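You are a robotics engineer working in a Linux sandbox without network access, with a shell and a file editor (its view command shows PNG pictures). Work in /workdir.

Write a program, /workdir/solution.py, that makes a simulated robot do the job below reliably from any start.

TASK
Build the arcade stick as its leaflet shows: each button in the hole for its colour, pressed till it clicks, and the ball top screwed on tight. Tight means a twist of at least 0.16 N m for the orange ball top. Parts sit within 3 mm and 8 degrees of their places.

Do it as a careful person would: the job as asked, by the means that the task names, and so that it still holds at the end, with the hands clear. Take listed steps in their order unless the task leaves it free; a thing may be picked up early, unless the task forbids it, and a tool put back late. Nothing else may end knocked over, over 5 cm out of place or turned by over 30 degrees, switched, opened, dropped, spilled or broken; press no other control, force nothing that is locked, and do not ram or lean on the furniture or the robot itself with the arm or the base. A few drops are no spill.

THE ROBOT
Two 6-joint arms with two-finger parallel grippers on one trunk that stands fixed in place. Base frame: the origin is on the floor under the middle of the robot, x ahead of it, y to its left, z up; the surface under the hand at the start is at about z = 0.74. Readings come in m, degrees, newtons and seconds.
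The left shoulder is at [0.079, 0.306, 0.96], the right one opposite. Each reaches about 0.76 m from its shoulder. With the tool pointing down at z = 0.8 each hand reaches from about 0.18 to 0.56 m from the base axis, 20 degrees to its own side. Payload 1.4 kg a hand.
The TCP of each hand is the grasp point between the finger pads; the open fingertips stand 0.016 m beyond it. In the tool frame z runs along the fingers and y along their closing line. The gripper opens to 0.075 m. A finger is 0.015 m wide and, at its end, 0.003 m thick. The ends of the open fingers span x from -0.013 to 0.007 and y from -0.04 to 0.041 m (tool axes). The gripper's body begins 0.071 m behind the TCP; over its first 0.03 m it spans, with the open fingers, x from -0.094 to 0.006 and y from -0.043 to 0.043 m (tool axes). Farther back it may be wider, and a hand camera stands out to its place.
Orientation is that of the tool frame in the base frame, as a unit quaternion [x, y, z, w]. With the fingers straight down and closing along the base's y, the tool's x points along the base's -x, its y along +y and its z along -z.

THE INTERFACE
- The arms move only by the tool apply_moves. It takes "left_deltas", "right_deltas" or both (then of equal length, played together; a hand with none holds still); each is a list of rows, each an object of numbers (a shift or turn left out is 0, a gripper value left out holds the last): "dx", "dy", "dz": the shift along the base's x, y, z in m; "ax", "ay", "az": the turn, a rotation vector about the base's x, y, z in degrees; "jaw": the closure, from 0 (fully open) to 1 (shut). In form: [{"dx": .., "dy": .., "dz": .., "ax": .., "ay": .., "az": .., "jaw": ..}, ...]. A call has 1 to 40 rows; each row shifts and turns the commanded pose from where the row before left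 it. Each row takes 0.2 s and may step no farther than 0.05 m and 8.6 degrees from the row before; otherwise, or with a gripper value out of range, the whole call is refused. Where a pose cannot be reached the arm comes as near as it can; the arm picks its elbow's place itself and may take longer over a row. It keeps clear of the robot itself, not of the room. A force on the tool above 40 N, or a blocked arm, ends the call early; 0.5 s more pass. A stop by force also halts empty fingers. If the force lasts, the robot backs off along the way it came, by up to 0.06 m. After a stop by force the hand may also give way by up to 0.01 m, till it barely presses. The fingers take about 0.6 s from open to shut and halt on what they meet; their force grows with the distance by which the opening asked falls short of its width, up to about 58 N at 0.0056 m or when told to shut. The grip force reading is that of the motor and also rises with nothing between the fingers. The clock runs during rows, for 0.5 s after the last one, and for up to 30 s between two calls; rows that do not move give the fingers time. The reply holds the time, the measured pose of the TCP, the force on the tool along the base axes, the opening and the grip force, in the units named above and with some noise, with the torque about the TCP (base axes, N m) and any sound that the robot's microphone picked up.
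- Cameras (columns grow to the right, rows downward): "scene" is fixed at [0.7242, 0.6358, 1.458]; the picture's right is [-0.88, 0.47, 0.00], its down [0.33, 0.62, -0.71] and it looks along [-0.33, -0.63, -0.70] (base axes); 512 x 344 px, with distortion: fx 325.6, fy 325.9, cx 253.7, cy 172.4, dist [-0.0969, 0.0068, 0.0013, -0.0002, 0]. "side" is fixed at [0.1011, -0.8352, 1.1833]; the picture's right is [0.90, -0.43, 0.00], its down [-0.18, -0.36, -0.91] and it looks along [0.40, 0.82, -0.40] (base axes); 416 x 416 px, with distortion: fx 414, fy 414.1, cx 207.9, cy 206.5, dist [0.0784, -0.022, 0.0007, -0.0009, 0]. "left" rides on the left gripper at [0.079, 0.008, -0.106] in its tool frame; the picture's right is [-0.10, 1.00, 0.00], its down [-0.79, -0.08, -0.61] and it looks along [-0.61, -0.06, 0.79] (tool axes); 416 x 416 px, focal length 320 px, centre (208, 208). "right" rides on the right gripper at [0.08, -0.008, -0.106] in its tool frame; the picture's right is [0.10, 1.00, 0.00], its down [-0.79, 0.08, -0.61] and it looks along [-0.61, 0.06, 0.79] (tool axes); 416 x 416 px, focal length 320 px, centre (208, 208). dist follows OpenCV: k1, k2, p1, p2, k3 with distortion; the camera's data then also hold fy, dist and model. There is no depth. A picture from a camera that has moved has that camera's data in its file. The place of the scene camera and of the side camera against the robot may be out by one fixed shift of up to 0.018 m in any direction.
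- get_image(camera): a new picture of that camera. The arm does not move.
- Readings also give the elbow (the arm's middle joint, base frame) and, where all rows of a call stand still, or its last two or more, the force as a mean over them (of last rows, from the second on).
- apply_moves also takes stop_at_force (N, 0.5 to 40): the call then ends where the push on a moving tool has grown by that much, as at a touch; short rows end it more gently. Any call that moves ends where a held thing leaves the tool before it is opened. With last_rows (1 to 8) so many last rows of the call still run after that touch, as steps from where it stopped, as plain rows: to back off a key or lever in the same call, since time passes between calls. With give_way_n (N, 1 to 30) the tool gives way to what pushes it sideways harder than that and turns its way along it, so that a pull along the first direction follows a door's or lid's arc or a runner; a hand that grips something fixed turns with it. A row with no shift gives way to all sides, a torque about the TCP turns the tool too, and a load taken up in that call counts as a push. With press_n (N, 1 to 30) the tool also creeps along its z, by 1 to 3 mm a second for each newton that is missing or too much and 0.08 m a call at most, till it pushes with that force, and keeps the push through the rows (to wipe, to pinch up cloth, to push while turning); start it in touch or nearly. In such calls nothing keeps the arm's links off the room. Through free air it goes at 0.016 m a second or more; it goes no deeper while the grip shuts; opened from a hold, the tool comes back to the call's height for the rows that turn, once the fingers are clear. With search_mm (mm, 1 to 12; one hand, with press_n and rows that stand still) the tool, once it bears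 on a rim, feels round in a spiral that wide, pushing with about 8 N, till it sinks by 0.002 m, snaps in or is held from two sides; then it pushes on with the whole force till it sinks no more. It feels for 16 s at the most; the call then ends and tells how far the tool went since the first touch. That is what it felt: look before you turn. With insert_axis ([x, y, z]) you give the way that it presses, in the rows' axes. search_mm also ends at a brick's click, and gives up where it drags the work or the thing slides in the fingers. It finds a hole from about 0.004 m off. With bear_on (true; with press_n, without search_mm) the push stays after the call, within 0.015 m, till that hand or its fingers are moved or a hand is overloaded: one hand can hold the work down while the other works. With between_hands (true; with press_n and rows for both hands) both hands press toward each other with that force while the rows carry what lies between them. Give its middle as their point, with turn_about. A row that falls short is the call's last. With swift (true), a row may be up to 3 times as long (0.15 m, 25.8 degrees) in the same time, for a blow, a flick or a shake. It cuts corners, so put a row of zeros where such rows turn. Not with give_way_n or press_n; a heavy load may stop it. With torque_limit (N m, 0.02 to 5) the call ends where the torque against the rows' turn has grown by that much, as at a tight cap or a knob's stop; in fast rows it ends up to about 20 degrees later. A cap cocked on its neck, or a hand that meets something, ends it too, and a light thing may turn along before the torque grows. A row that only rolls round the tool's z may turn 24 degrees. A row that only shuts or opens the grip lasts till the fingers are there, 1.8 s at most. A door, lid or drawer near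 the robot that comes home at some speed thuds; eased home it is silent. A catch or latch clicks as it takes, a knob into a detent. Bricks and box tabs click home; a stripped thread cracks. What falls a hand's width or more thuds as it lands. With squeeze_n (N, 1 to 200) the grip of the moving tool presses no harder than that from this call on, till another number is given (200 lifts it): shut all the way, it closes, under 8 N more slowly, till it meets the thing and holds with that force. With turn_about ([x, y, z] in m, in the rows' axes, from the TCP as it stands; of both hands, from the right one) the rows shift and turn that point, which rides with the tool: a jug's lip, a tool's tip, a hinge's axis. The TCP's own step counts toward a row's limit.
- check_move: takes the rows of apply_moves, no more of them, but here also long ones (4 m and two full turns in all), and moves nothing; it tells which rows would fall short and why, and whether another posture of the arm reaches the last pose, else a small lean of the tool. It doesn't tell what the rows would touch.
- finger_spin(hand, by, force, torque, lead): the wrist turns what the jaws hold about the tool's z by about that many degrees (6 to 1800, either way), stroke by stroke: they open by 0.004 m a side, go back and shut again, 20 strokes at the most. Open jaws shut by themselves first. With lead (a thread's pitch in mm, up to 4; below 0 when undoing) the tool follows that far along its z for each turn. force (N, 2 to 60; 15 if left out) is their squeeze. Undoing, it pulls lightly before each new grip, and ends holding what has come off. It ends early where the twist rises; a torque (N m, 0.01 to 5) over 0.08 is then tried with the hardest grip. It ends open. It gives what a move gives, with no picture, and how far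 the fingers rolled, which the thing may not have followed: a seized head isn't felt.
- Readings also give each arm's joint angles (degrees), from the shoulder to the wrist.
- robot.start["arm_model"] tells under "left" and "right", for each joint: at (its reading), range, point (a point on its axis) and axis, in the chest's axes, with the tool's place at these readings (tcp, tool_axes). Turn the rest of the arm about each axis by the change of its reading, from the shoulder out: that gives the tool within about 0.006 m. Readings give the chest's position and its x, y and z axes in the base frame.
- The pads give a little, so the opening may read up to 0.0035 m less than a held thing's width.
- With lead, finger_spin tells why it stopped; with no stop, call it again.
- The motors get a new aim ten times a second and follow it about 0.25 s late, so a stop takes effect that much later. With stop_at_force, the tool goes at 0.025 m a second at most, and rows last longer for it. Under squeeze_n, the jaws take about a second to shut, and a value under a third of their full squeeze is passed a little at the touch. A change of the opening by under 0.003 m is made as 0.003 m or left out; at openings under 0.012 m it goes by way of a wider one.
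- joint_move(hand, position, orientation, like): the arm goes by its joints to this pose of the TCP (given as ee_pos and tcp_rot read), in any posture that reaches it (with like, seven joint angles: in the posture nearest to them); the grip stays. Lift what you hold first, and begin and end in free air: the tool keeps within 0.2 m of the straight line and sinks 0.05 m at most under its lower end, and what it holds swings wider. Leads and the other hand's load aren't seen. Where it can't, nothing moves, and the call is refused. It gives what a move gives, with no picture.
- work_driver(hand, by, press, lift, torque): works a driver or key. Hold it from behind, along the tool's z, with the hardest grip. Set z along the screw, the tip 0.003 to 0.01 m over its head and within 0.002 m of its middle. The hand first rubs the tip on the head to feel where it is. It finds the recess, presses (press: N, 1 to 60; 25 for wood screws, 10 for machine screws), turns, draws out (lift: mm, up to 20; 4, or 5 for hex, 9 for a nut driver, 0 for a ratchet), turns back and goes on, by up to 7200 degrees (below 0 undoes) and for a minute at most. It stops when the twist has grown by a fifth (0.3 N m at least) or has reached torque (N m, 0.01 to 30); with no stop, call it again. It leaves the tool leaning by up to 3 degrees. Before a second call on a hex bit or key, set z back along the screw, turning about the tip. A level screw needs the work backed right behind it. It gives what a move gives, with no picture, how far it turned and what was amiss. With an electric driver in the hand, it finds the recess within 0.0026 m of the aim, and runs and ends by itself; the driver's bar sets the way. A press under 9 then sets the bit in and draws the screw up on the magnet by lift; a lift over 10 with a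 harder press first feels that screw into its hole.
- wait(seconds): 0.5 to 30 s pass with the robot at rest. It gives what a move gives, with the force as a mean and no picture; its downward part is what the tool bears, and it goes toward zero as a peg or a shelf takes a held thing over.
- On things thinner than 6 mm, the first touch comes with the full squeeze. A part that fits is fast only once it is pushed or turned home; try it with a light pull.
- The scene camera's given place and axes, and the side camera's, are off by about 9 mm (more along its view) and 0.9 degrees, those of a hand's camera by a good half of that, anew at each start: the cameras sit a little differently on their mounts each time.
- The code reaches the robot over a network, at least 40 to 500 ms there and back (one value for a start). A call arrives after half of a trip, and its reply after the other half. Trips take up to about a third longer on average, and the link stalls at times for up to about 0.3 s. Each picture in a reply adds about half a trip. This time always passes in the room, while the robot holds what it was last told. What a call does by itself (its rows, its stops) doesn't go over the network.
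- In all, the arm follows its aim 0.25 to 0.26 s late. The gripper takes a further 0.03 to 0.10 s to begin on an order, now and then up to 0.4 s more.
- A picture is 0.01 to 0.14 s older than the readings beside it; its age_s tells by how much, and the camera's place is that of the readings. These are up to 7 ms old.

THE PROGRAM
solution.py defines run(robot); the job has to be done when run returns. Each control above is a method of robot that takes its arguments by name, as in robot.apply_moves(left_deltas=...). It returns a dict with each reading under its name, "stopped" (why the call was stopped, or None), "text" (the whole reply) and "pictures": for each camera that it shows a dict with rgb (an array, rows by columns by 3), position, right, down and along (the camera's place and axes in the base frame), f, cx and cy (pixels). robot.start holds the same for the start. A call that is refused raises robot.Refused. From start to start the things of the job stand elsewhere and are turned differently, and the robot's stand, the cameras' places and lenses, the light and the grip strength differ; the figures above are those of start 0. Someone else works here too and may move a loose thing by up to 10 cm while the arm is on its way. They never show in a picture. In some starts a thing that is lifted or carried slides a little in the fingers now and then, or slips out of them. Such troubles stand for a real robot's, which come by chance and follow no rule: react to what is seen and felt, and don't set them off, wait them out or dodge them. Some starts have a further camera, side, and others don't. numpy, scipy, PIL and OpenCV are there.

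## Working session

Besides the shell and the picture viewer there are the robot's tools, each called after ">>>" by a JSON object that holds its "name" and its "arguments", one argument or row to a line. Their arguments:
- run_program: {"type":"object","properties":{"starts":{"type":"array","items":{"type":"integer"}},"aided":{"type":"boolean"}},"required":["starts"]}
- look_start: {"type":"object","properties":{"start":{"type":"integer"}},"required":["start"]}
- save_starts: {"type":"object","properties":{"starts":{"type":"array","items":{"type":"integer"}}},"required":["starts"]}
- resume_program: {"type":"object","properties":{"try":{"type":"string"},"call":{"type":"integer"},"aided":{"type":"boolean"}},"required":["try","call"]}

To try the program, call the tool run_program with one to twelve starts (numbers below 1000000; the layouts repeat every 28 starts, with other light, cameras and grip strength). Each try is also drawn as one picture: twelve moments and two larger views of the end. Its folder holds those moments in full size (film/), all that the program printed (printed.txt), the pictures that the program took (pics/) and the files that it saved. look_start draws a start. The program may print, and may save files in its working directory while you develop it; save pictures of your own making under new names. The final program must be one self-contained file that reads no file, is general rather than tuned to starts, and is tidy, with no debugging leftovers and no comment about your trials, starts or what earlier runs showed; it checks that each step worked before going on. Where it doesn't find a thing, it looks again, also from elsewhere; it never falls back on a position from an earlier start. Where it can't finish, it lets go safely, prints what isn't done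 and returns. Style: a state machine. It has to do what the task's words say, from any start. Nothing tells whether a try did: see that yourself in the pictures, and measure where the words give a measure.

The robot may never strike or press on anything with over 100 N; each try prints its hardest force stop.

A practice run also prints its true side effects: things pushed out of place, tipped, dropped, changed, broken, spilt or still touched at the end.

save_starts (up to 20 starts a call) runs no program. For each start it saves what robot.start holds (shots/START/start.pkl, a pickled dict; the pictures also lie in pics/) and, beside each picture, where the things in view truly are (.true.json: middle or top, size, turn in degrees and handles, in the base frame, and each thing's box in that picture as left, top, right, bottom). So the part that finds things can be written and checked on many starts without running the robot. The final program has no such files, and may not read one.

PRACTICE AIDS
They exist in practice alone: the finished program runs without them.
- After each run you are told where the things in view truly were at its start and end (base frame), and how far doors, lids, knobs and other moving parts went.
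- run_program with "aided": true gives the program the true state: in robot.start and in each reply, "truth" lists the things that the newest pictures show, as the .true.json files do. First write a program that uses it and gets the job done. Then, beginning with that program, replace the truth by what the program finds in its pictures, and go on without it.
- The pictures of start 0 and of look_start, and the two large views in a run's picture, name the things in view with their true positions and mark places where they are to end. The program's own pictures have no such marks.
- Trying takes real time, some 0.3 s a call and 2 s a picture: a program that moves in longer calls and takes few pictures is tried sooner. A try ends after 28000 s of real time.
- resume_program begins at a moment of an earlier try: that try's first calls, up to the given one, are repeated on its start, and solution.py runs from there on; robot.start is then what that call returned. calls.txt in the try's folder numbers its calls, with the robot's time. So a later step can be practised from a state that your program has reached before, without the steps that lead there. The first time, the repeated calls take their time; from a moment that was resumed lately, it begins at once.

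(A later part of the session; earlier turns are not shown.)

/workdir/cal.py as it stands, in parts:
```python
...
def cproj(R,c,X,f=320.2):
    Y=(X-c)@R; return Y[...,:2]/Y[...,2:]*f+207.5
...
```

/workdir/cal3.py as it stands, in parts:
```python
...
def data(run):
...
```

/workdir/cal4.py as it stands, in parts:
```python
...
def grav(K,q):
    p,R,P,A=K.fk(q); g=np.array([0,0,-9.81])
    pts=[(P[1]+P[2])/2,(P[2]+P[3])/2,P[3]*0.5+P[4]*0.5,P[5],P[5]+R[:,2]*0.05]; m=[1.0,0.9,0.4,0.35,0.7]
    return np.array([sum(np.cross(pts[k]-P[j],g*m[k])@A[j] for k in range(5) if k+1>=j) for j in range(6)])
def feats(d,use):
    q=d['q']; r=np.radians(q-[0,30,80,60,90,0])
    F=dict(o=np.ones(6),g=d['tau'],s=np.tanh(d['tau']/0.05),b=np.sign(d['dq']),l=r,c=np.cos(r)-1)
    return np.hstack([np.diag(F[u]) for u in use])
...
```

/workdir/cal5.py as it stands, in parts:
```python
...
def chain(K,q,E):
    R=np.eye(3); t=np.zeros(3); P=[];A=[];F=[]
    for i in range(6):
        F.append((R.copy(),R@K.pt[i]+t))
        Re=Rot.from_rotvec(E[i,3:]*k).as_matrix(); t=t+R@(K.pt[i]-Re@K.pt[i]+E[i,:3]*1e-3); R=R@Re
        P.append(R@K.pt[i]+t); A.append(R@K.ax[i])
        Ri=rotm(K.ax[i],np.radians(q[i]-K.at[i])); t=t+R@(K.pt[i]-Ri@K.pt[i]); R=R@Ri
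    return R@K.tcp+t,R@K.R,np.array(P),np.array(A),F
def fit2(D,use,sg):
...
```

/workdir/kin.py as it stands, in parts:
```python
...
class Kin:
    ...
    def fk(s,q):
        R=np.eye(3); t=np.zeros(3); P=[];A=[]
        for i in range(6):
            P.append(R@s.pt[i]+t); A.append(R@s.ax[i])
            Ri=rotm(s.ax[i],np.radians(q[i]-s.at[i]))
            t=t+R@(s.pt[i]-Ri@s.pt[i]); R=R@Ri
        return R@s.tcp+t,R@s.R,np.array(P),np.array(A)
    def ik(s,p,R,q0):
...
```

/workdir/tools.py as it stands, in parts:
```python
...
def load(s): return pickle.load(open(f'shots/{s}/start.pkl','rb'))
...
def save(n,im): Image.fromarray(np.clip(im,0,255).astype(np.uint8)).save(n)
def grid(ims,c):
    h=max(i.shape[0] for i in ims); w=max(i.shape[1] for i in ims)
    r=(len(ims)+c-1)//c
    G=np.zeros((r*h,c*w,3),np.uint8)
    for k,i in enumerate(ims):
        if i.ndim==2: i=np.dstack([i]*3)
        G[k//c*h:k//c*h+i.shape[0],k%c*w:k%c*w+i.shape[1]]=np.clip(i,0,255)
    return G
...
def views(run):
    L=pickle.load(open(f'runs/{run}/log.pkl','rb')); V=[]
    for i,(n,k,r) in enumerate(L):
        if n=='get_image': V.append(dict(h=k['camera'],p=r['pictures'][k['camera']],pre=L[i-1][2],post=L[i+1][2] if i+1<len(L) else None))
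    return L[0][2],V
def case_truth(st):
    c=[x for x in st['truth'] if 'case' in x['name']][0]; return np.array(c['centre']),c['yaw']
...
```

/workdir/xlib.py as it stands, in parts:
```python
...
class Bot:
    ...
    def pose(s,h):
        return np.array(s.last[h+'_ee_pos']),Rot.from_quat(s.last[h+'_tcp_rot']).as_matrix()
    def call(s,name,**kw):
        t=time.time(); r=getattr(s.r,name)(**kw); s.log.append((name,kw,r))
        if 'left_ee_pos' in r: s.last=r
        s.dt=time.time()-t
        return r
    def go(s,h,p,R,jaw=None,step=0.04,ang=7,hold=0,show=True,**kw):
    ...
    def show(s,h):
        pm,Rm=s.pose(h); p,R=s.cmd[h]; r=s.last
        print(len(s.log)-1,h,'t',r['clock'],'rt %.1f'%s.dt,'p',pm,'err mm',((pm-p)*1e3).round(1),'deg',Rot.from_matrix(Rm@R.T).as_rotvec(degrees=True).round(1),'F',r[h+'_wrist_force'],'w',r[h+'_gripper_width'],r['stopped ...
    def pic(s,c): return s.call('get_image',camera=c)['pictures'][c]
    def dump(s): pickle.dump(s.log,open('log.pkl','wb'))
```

```bash
cd /workdir; cat > cal6.py <<'E'
from cal5 import *
B=np.zeros((6,6)); B[0]=[15,15,10,1,1,.01]; CAL={}; ims=[]
for run in out:
    D=data(run); x,r=fit2(D,'ogb',B); st,V=views(run)
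    for a,h in enumerate(D):
        y=x[4:].reshape(2,-1)[a]; d=D[h][0]; K=d['K']; m=18
        M=(d['M'][0]@Rot.from_rotvec(k*y[m:m+3]).as_matrix(),d['M'][1]+y[m+3:m+6]*1e-3); CAL[run,h]=(y,M,x[:4],d['M'])
        E=[]; sg=1 if h=='left' else -1
        for p in [(0.3,0.3,0.78),(0.5,0.3,0.78),(0.4,0.0,0.78),(0.35,0.55,0.78),(0.3,0.3,1.0)]:
            p=np.array(p)*[1,sg,1]; q,e=K.ik(p,pose(0,0),[0,30,80,60,90,0]); f=feats(dict(q=q,tau=grav(K,q),dq=0*q),'ogb')
            E.append((chain(K,q+f@y[:m],y[m+6:].reshape(6,6))[0]-p)*1e3-[0,0,x[2]-7])
        print(run[4:],h[0],' | '.join(' '.join('%4.0f'%v for v in w) for w in E),' off',y[:6].round(1),'g',y[7:11].round(2),'B',y[m+6:m+11].round(1))
        mx=np.percentile(np.array([v['p']['rgb'].mean(2) for v in V if v['h']==h][:36]),80,axis=0); CAL[run,h]+=(mx,)
        for yy in (-0.0375,0.0375):
            X,Z=np.meshgrid(np.linspace(-0.04,0.02,241),np.linspace(-0.04,0.025,261))
            uv=cproj(M[0],M[1],np.dstack([X,0*X+yy,Z])).astype(np.float32); im=cv2.remap(mx.astype(np.float32),uv[...,0],uv[...,1],cv2.INTER_CUBIC); im=np.dstack([255*(im.clip(0)/150)**0.6]*3)
            for g in range(0,241,40): im[g,::4]=(0,255,0); im[::4,g]=(0,255,0)
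            im[160,160]=im[159:162,159:162]=(255,0,0); ims.append(im)
pickle.dump(CAL,open('CAL.pkl','wb')); save('v/a.png',grid(ims,8))
E
python3 cal6.py
```

```text
start2 l    1    1    2 |    1   -0    2 |    2    1   -1 |    0   -2    2 |   -1    1    1  off [ 0.4 -0.1  0.3 -0.2  1.4  3. ] g [0.04 0.02 0.28 0.72] B [ 1.1  0.5  0.8  0.2 -0.8]
start2 r    1   -1    3 |   -0   -1    3 |    1  -14   -1 |    6   10    1 |   -1   -0    3  off [-0.   0.8 -0.6  4.1 -1.4  4.8] g [0.03 0.09 0.28 0.41] B [16.  -8.3 -2.7 -0.2 -1.3]
start12 l   -2    1    2 |   -2    2    2 |    7   18   -1 |    0  -15   -1 |   -3    2    2  off [-0.4  0.1  0.3  5.7  0.9  0. ] g [ 0.06 -0.06  0.63  0.7 ] B [21.9 -2.4 -5.  -0.1 -1.1]
start12 r    4   -2    2 |    3    1    1 |    2    5   -1 |    1   -4    2 |    3   -2    3  off [ 0.8  0.  -0.2 -1.9  2.7 -3.1] g [0.05 0.01 0.34 0.78] B [-5.1  4.8  3.   0.  -0.5]
start18 l    2    1    1 |    1    0    0 |    1    1   -1 |    1   -0   -1 |    0    1    1  off [ 0.1  0.6 -0.2 -0.1  0.6 -2.9] g [ 0.04 -0.01  0.34  0.82] B [-0.5 -2.4 -1.8 -0.1 -0.9]
start18 r   -2   -1    1 |   -3   -1    0 |   -4    7   -0 |   -6   -8   -0 |   -3   -1    1  off [ 0.  -0.   0.2 -3.8  0.5 -4. ] g [0.05 0.02 0.19 0.57] B [-16.9   3.2   0.3   0.1  -0.8]
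start35 l    0    0    2 |   -0   -0    1 |    2    6   -1 |    1   -5    1 |   -1   -0    2  off [ 0.1  0.   0.2  1.6  0.4 -0.6] g [ 0.05 -0.02  0.4   0.67] B [ 6.9 -1.  -2.6  0.1 -0.8]
start35 r   -1   -1    2 |   -1    1    1 |   -4    5   -2 |   -2   -5    2 |   -2    0    2  off [ 0.4  0.5  0.1 -3.2  0.7 -0.7] g [0.05 0.05 0.3  0.53] B [-12.6   1.    1.2  -0.2  -1.2]
```

View /workdir/v/a.png

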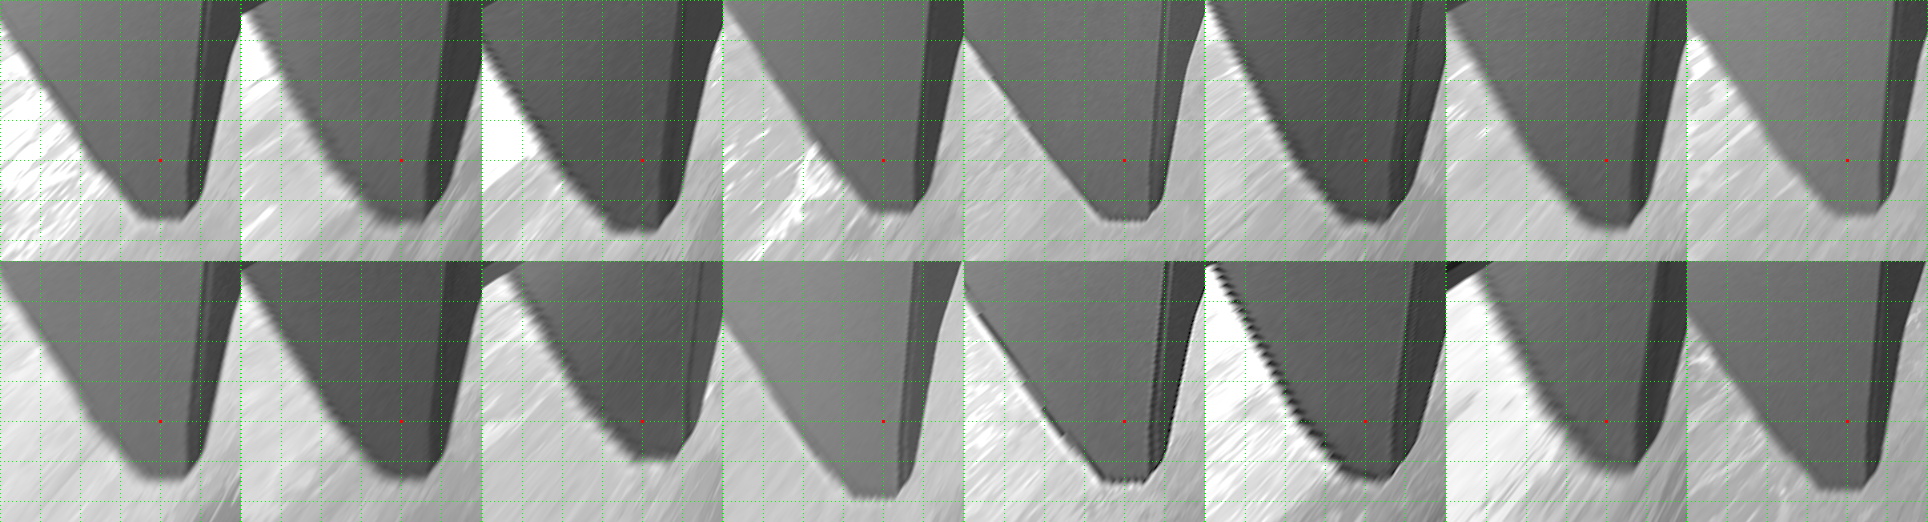

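```bash
cd /workdir; cat > cal7.py <<'E'
from cal5 import *
CAL=pickle.load(open('CAL.pkl','rb'))
def fpts(m,w):
    segs=[((m[0],0,-20),(m[1],0,10),12),((-3,0,m[2]),(4,0,m[2]),3),((m[3],m[4],8),(m[5],m[6],-16),12),((m[7],m[8],-28),(m[9],m[10],-50),8),((m[11],0,-50),(m[0],0,-20),0)]
    P=[];T=[]
    for sg in (1,-1):
        for a,b,n in segs[:4]:
            a=np.array(a,float);b=np.array(b,float); t=np.linspace(0,1,n)[:,None]; p=(a+t*(b-a))*1e-3; p[:,1]+=w/2; p[:,1]*=sg; P.append(p); T.append(np.tile((b-a)*[1,sg,1]/np.linalg.norm(b-a),(n,1)))
    return np.vstack(P),np.vstack(T)
def edge(L,R,c,P,T,w):
    uv=cproj(R,c,P); t=cproj(R,c,P+1e-4*T)-uv; t/=np.linalg.norm(t,axis=1)[:,None]; n=np.c_[t[:,1],-t[:,0]]
    sgn=np.where(np.arange(len(P))<len(P)//2,1,-1); n*=sgn[:,None]*SG
    s=np.arange(-w-1,w+1.1,0.25); G=uv[:,None]+s[None,:,None]*n[:,None]; pr=ndi.map_coordinates(L,[G[...,1],G[...,0]],order=3)
    g=pr[:,8:]-pr[:,:-8]; kk=g.argmax(1); return uv+s[4:-4][kk,None]*n,n,g.max(1)>8
m0=np.array([-32,-9,15,6.6,3,8,7,8.8,11,10,25,-55.])
obs=[]
for j,((run,h),(y,M,xc,M0,mx)) in enumerate(CAL.items()):
    obs.append((j,0.075,mx)); st,V=views(run)
    for v in [v for v in V if v['h']==h][37:41]: obs.append((j,v['post'][h+'_gripper_width'],v['p']['rgb'].mean(2)))
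Ms=[c[1] for c in CAL.values()]; x=np.r_[m0,np.zeros(48)]
cam=lambda x,j:(Ms[j][0]@Rot.from_rotvec(x[12+6*j:15+6*j]*k).as_matrix(),Ms[j][1]+x[15+6*j:18+6*j]*1e-3)
SG=-1
P,T=fpts(m0,0.075); uv=cproj(*Ms[0],P); t=cproj(*Ms[0],P+1e-4*T)-uv; print(uv[0],t[0])
SG=1 if t[0,1]<0 else -1
for w in (6,5,4,3,2,2):
    O=[(j,ww)+edge(L,*cam(x,j),*fpts(x[:12],ww),w) for j,ww,L in obs]
    f=lambda x:np.concatenate([(((cproj(*cam(x,j),fpts(x[:12],ww)[0])-q)*n).sum(1))[ok]/0.4 for j,ww,q,n,ok in O]+[x[12:]/np.tile([.2,.2,.2,.5,1.2,.5],8)*3,(x[:12]-m0)/5])
    s=least_squares(f,x,loss='soft_l1'); x=s.x; print(np.median(np.abs(s.fun))*0.4,len(s.fun),x[:12].round(2))
print(x[12:].reshape(-1,6).round(2))
ims=[]
for j,ww,L in [obs[0],obs[8],obs[15],obs[27]]:
    im=np.dstack([up(255*(L/150)**0.6,2)]*3).clip(0,255).astype(np.uint8)
    for u in cproj(*cam(x,j),fpts(x[:12],ww)[0]): cv2.circle(im,tuple(np.rint(u*2+.5).astype(int)),2,(255,0,0),-1)
    ims.append(im[300:])
save('v/a.png',grid(ims,2))
for j,kk in enumerate(CAL): CAL[kk]=CAL[kk]+(cam(x,j),)
pickle.dump(CAL,open('CAL2.pkl','wb'))
E
python3 cal7.py
```

```text
[297.283 285.502] [-0.03  -0.229]
0.3211677435995204 2654 [-30.34 -10.36  14.91   6.17   3.9    6.23   8.38   5.13  16.09   9.09  21.98 -55.  ]
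0.2583921785381193 2760 [-30.4  -10.62  14.99   6.01   3.82   5.97   8.61   5.69  14.6    6.48  23.17 -55.  ]
0.2641071578442672 2756 [-30.4  -10.62  15.01   5.99   3.81   5.97   8.65   5.86  14.5    6.31  23.26 -55.  ]
0.25163968345657006 2751 [-30.33 -10.63  15.02   6.     3.8    5.95   8.65   5.84  14.51   6.3   23.26 -55.  ]
0.2528461205293031 2740 [-30.35 -10.63  15.05   6.     3.79   5.98   8.62   5.85  14.49   6.3   23.25 -55.  ]
0.249275687909402 2737 [-30.34 -10.64  15.06   6.01   3.78   5.96   8.62   5.84  14.5    6.31  23.23 -55.  ]
[[ 0.01 -0.01 -0.03 -0.14  0.12  0.08]
 [-0.05 -0.15  0.29  0.3  -0.46 -0.12]
 [-0.04 -0.04  0.1   0.14  0.09 -0.11]
 [-0.01  0.19 -0.26 -0.89 -0.91  0.02]
 [ 0.04 -0.02 -0.02 -0.37  0.04  0.34]
 [ 0.    0.01  0.23  0.68  1.2  -0.08]
 [-0.01 -0.09  0.07 -0.18  0.09  0.08]
 [ 0.06  0.33 -0.13  0.25 -0.16 -0.05]]
```

View /workdir/v/a.png

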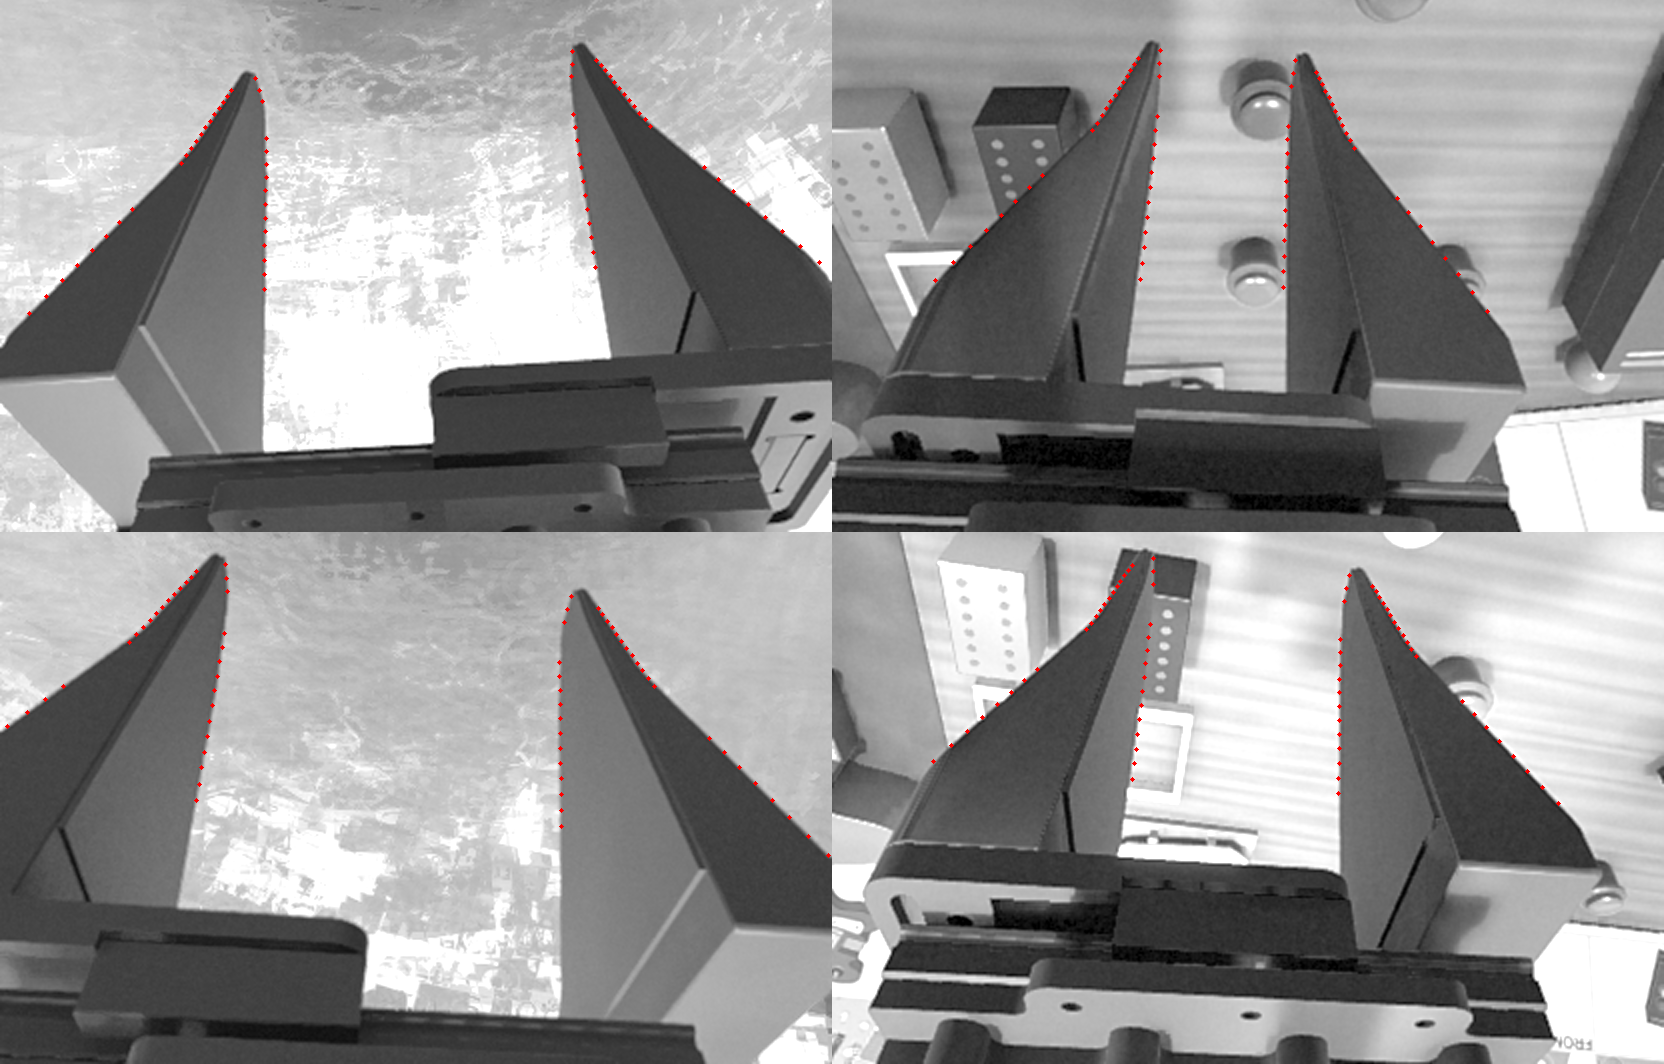

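```bash
cd /workdir
cat > cal8.py <<'E'
from cal5 import *
CAL=pickle.load(open('CAL2.pkl','rb')); W=[]
for run in out:
    st,V=views(run); cc,yaw=case_truth(st); x=CAL[run,'left'][2]; Rc=Rot.from_euler('z',yaw+x[3],degrees=True).as_matrix(); cc[2]=0.797
    T={}
    for f in out[run]: W.append(dict(run=run,rgb=V[f['i']]['p']['rgb'],h=V[f['i']]['h'],R=Rc@f['R'],c=Rc@f['c']+cc,T=st['truth'],Rc=Rc,cc=cc))
pickle.dump(W,open('W.pkl','wb'))
def side(w,p,ext=0.03,z0=-0.012,z1=0.048,res=0.00015):
    d=p-w['c']; d[2]=0; d/=np.linalg.norm(d); e=np.array([d[1],-d[0],0]); X,Z=np.meshgrid(np.arange(-ext,ext,res),np.arange(z1,z0,-res))
    uv=cproj(w['R'],w['c'],p+X[...,None]*e+Z[...,None]*[0,0,1]).astype(np.float32); im=cv2.remap(w['rgb'],uv[...,0],uv[...,1],cv2.INTER_CUBIC)
    im=(255*(im/220.).clip(0,1)**0.6).astype(np.uint8)
    for g in np.arange(0,0.06,0.01): im[::8,int(g/res)]=(0,255,255); im[int((g+0.008)/res),::8]=(0,255,255)
    cv2.putText(im,'%.0f deg %.0f'%(np.degrees(np.arctan2(w['c'][2]-p[2]-0.02,np.linalg.norm((p-w['c'])[:2]))),1e3*np.linalg.norm(p-w['c'])),(3,15),0,0.5,(255,255,255)); return im
def best(get,n=1):
    o=[]
    for w in W:
        for p in get(w):
            q=p+[0,0,0.02]; uv=cproj(w['R'],w['c'],q+np.array([[0,0,0],[0,0,.025],[0,0,-.025]])); d=np.linalg.norm(q-w['c'])
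            if ((q-w['c'])@w['R'])[2]<0.05 or np.abs(uv-208).max()>185 or not FM[uv[:,1].astype(int),uv[:,0].astype(int)].all(): continue
            t=(0.797-w['c'][2])/(p[2]-w['c'][2]); l=(w['c']+t*(p-w['c'])-w['cc'])@w['Rc']
            if p[2]<0.78 and abs(l[0])<0.16 and abs(l[1])<0.11: continue
            el=np.arcsin((w['c'][2]-q[2])/d); o.append((d/np.cos(el)**2,w,p))
    o.sort(key=lambda a:a[0]); return [side(w,p) for _,w,p in o[:n]]
nm=lambda f:(lambda w:[np.r_[t['centre'][:2],0.74] for t in w['T'] if f(t['name']) and not t['tilt']])
loc=lambda *P:(lambda w:[w['Rc']@np.array(p)+w['cc'] for p in P])
ims=best(nm(lambda n:'button' in n and 'small' not in n),3)+best(nm(lambda n:'small' in n),2)+best(nm(lambda n:'ball' in n))+best(nm(lambda n:'cover' in n))+best(nm(lambda n:'washer' in n))+best(loc((-.095,.015,0)),3)+best(loc((.08,-.074,0),(-.08,-.074,0)),2)+best(loc((.15,-.1,-.04),(-.15,-.1,-.04),(-.15,.1,-.04)),2)
save('v/a.png',grid(ims,5))
E
python3 cal8.py
```

```text
(no output)
```

View /workdir/v/a.png

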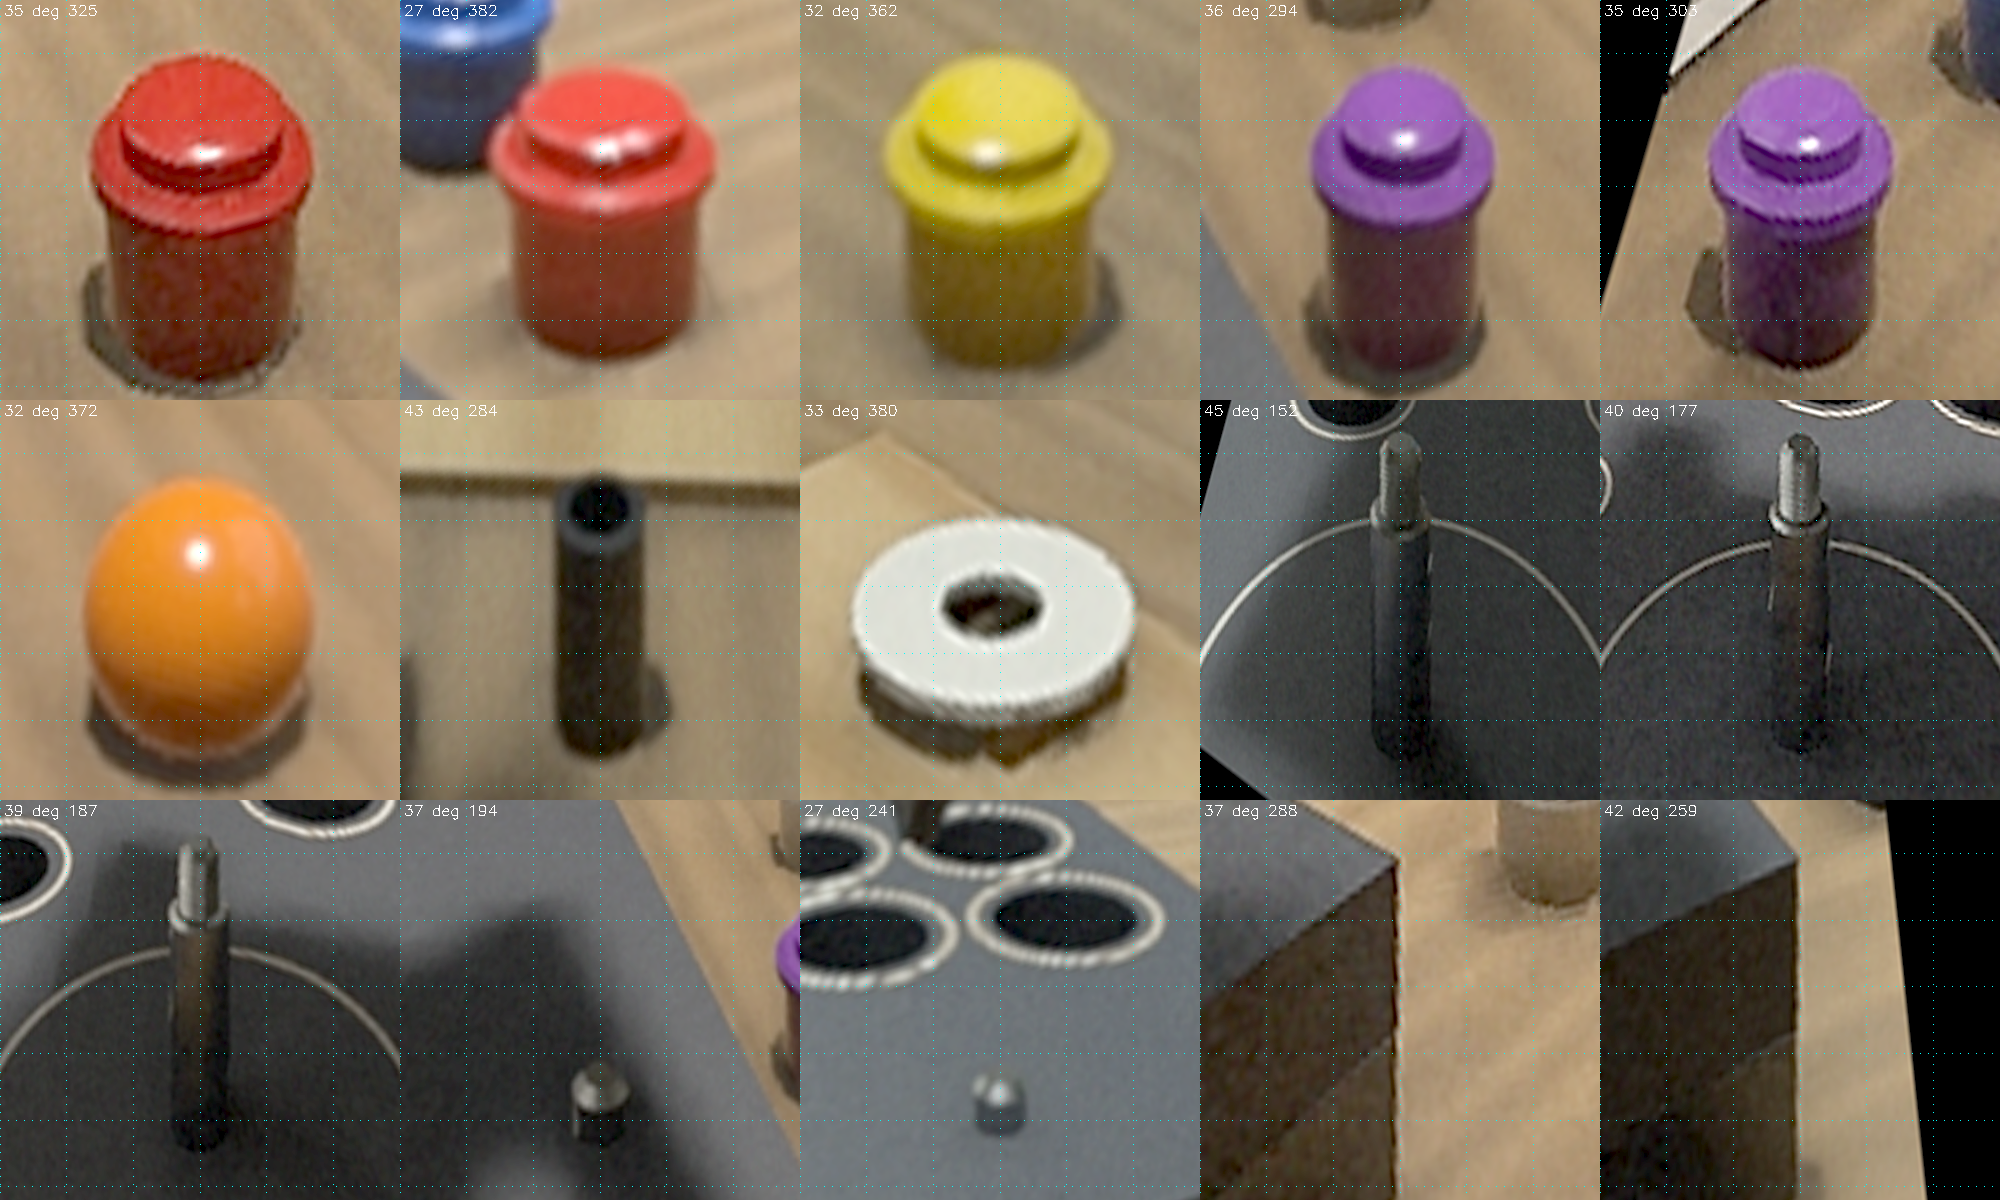

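```bash
cd /workdir
python3 -c "
from tools import *; from kin import *
np.set_printoptions(precision=4,suppress=True,linewidth=150)
A=[]
for s in range(40):
    d=load(s); o=[]
    for h in ['left','right']:
        p,R,P,_=Kin(d,h).fk([0,0,90,90,90,0]); o.append(np.r_[p[0],abs(p[1]),p[2],P[0,0],P[1,[0,2]],P[2,2],P[3,[0,2]],P[4,2],P[5,0]])
    A+=o
print(np.mean(A,0),np.std(A,0))
"
cat > x4.py <<'E'
def run(robot):
    b=Bot(robot); h='left'; res=[]
    def probe(xy,R,jaw,low):
        z0=0.74-low+0.03
        b.go(h,(*xy,z0+0.03),R,jaw=jaw,show=False); b.go(h,(*xy,z0),R,hold=1,show=False)
        r=b.go(h,(*xy,z0-0.07),R,step=0.003,stop_at_force=4,show=False); r2=b.call('wait',seconds=0.5)
        res.append(r2); print(r2['left_ee_pos'],r2['left_ft_torque'],str(r['stopped'])[:60])
        b.call('apply_moves',left_deltas=[{'dz':0.03},{'dz':0.03},{'dz':0}]); b.cmd[h]=b.pose(h)
    def low(R): return min((R@np.array(p))[2]-r for p,r in [((0.085,0.008,-0.113),0.025),((0,0,0.016),0.005),((-0.094,0.05,-0.07),0.01),((-0.094,-0.05,-0.07),0.01),((0.006,0.06,-0.065),0.01),((0.006,-0.06,-0.065),0.01)])
    try:
        b.go(h,(0.6,0.5,0.93),pose(18,40))
        for pit,roll in [(30,0),(55,0),(62,0),(70,0),(80,0),(90,0),(80,25),(80,-25),(80,45),(80,-45),(80,90),(80,-90),(60,90),(60,-90)]:
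            R=pose(18,pit)@Rot.from_euler('z',roll,degrees=True).as_matrix()
            if abs(roll)>60: b.go(h,(0.68,0.51,0.9),pose(18,pit),show=False)
            probe((0.6,0.5) if pit==30 else (0.69,0.51),R,1.0,low(R))
        b.go(h,(0.68,0.51,0.9),pose(18,60),show=False)
        b.go(h,(0.3,0.2,0.95),pose(0,0),show=False)
        for c in ('scene','side'): b.pic(c)
    finally: b.dump()
E
cat kin.py xlib.py x4.py > solution.py
```

```text
[0.281  0.3    1.0437 0.06   0.08   0.96   1.224  0.325  1.284  1.21   0.325 ] [0.0001 0.0001 0.0001 0.0001 0.0001 0.0001 0.0001 0.0001 0.0001 0.0001 0.0001]
```

>>> {"name": "run_program", "arguments": {
  "starts": [2],
  "aided": true
}}

```text
start 2: the program ran to its end; ended at 165 s after 79 calls; force stops 0; side effects: none; picture: runs/007_start2/film.png
truly, at the start (base frame, m): grey arcade stick case middle [0.465, 0.02, 0.789], turned -90.0 degrees; black shaft cover middle [0.665, 0.272, 0.755], turned 22.0 degrees; white dust washer middle [0.514, 0.26, 0.755], turned -88.0 degrees; wooden palm rest middle [0.483, 0.377, 0.748], turned 2.0 degrees; red arcade button middle [0.335, -0.277, 0.756], turned 42.0 degrees; yellow arcade button middle [0.368, 0.486, 0.756], turned -35.0 degrees; green arcade button middle [0.396, -0.328, 0.756], turned 10.0 degrees; blue arcade button middle [0.515, -0.331, 0.756], turned 41.0 degrees; green arcade button middle [0.331, 0.221, 0.756], turned -71.0 degrees; blue arcade button middle [0.581, -0.225, 0.756], turned -51.0 degrees; red arcade button middle [0.525, -0.212, 0.756], turned 92.0 degrees; yellow arcade button middle [0.316, 0.35, 0.756], turned 179.0 degrees; small white arcade button middle [0.285, -0.033, 0.756], turned 20.0 degrees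; small purple arcade button middle [0.319, 0.04, 0.756], turned 37.0 degrees; orange ball top middle [0.618, -0.097, 0.756], turned 27.0 degrees; lever parts board middle [0.486, 0.259, 0.747], turned -88.0 degrees
truly, at the end (base frame, m): grey arcade stick case middle [0.465, 0.02, 0.789], turned -90.0 degrees; black shaft cover middle [0.665, 0.272, 0.755], turned 22.0 degrees; white dust washer middle [0.514, 0.26, 0.755], turned -88.0 degrees; wooden palm rest middle [0.484, 0.377, 0.748], turned 2.0 degrees; red arcade button middle [0.335, -0.277, 0.756], turned 42.0 degrees; yellow arcade button middle [0.368, 0.486, 0.756], turned -35.0 degrees; green arcade button middle [0.396, -0.328, 0.756], turned 10.0 degrees; blue arcade button middle [0.515, -0.331, 0.756], turned 41.0 degrees; green arcade button middle [0.331, 0.221, 0.756], turned -71.0 degrees; blue arcade button middle [0.581, -0.225, 0.756], turned -51.0 degrees; red arcade button middle [0.525, -0.212, 0.756], turned 92.0 degrees; yellow arcade button middle [0.316, 0.35, 0.756], turned 179.0 degrees; small white arcade button middle [0.285, -0.033, 0.756], turned 20.0 degrees; small purple arcade button middle [0.319, 0.04, 0.756], turned 37.0 degrees; orange ball top middle [0.618, -0.097, 0.756], turned 27.0 degrees; lever parts board middle [0.486, 0.259, 0.747], turned -88.0 degrees
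1 left t 3.3 rt 0.9 p [0.5995 0.5006 0.9316] err mm [-0.5  0.6  1.6] deg [ 0.  -0.2  0.1] F [2.6, 0.2, 0.9] w 0.075 None
[0.6001, 0.5009, 0.7593] [-0.02, -0.03, 0.01] stopped in row 15 (left hand): the force on the tool changed
[0.6929, 0.511, 0.7569] [-0.07, -0.02, 0.01] stopped in row 22 (left hand): the force on the tool changed
[0.6913, 0.5103, 0.7732] [-0.02, -0.02, -0.04] stopped in row 19 (left hand): the force on the tool changed
[0.6899, 0.5097, 0.7943] [-0.02, 0.02, 0.01] stopped in row 19 (left hand): the force on the tool changed
[0.6894, 0.5099, 0.8203] [-0.04, 0.02, 0.02] stopped in row 17 (left hand): the force on the tool changed
[0.6897, 0.5097, 0.844] [-0.02, 0.05, -0.01] stopped in row 17 (left hand): the force on the tool changed
[0.6887, 0.5098, 0.8144] [-0.01, 0.07, -0.03] stopped in row 17 (left hand): the force on the tool changed
[0.6901, 0.5099, 0.8137] [-0.01, 0.04, -0.01] stopped in row 17 (left hand): the force on the tool changed
[0.6898, 0.511, 0.796] [0.0, 0.06, 0.02] stopped in row 16 (left hand): the force on the tool changed
[0.6901, 0.5102, 0.8093] [0.0, -0.04, 0.03] stopped in row 13 (left hand): the force on the tool changed
[0.6891, 0.5105, 0.7694] [-0.09, 0.07, -0.04] stopped in row 24 (left hand): the force on the tool changed
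[0.6922, 0.5082, 0.7702] [-0.05, 0.03, 0.03] stopped in row 24 (left hand): the force on the tool changed
[0.6935, 0.5108, 0.7527] [-0.04, 0.04, 0.02] stopped in row 19 (left hand): the force on the tool changed
[0.6956, 0.511, 0.75] [0.0, -0.02, -0.01] stopped in row 22 (left hand): the force on the tool changed
```

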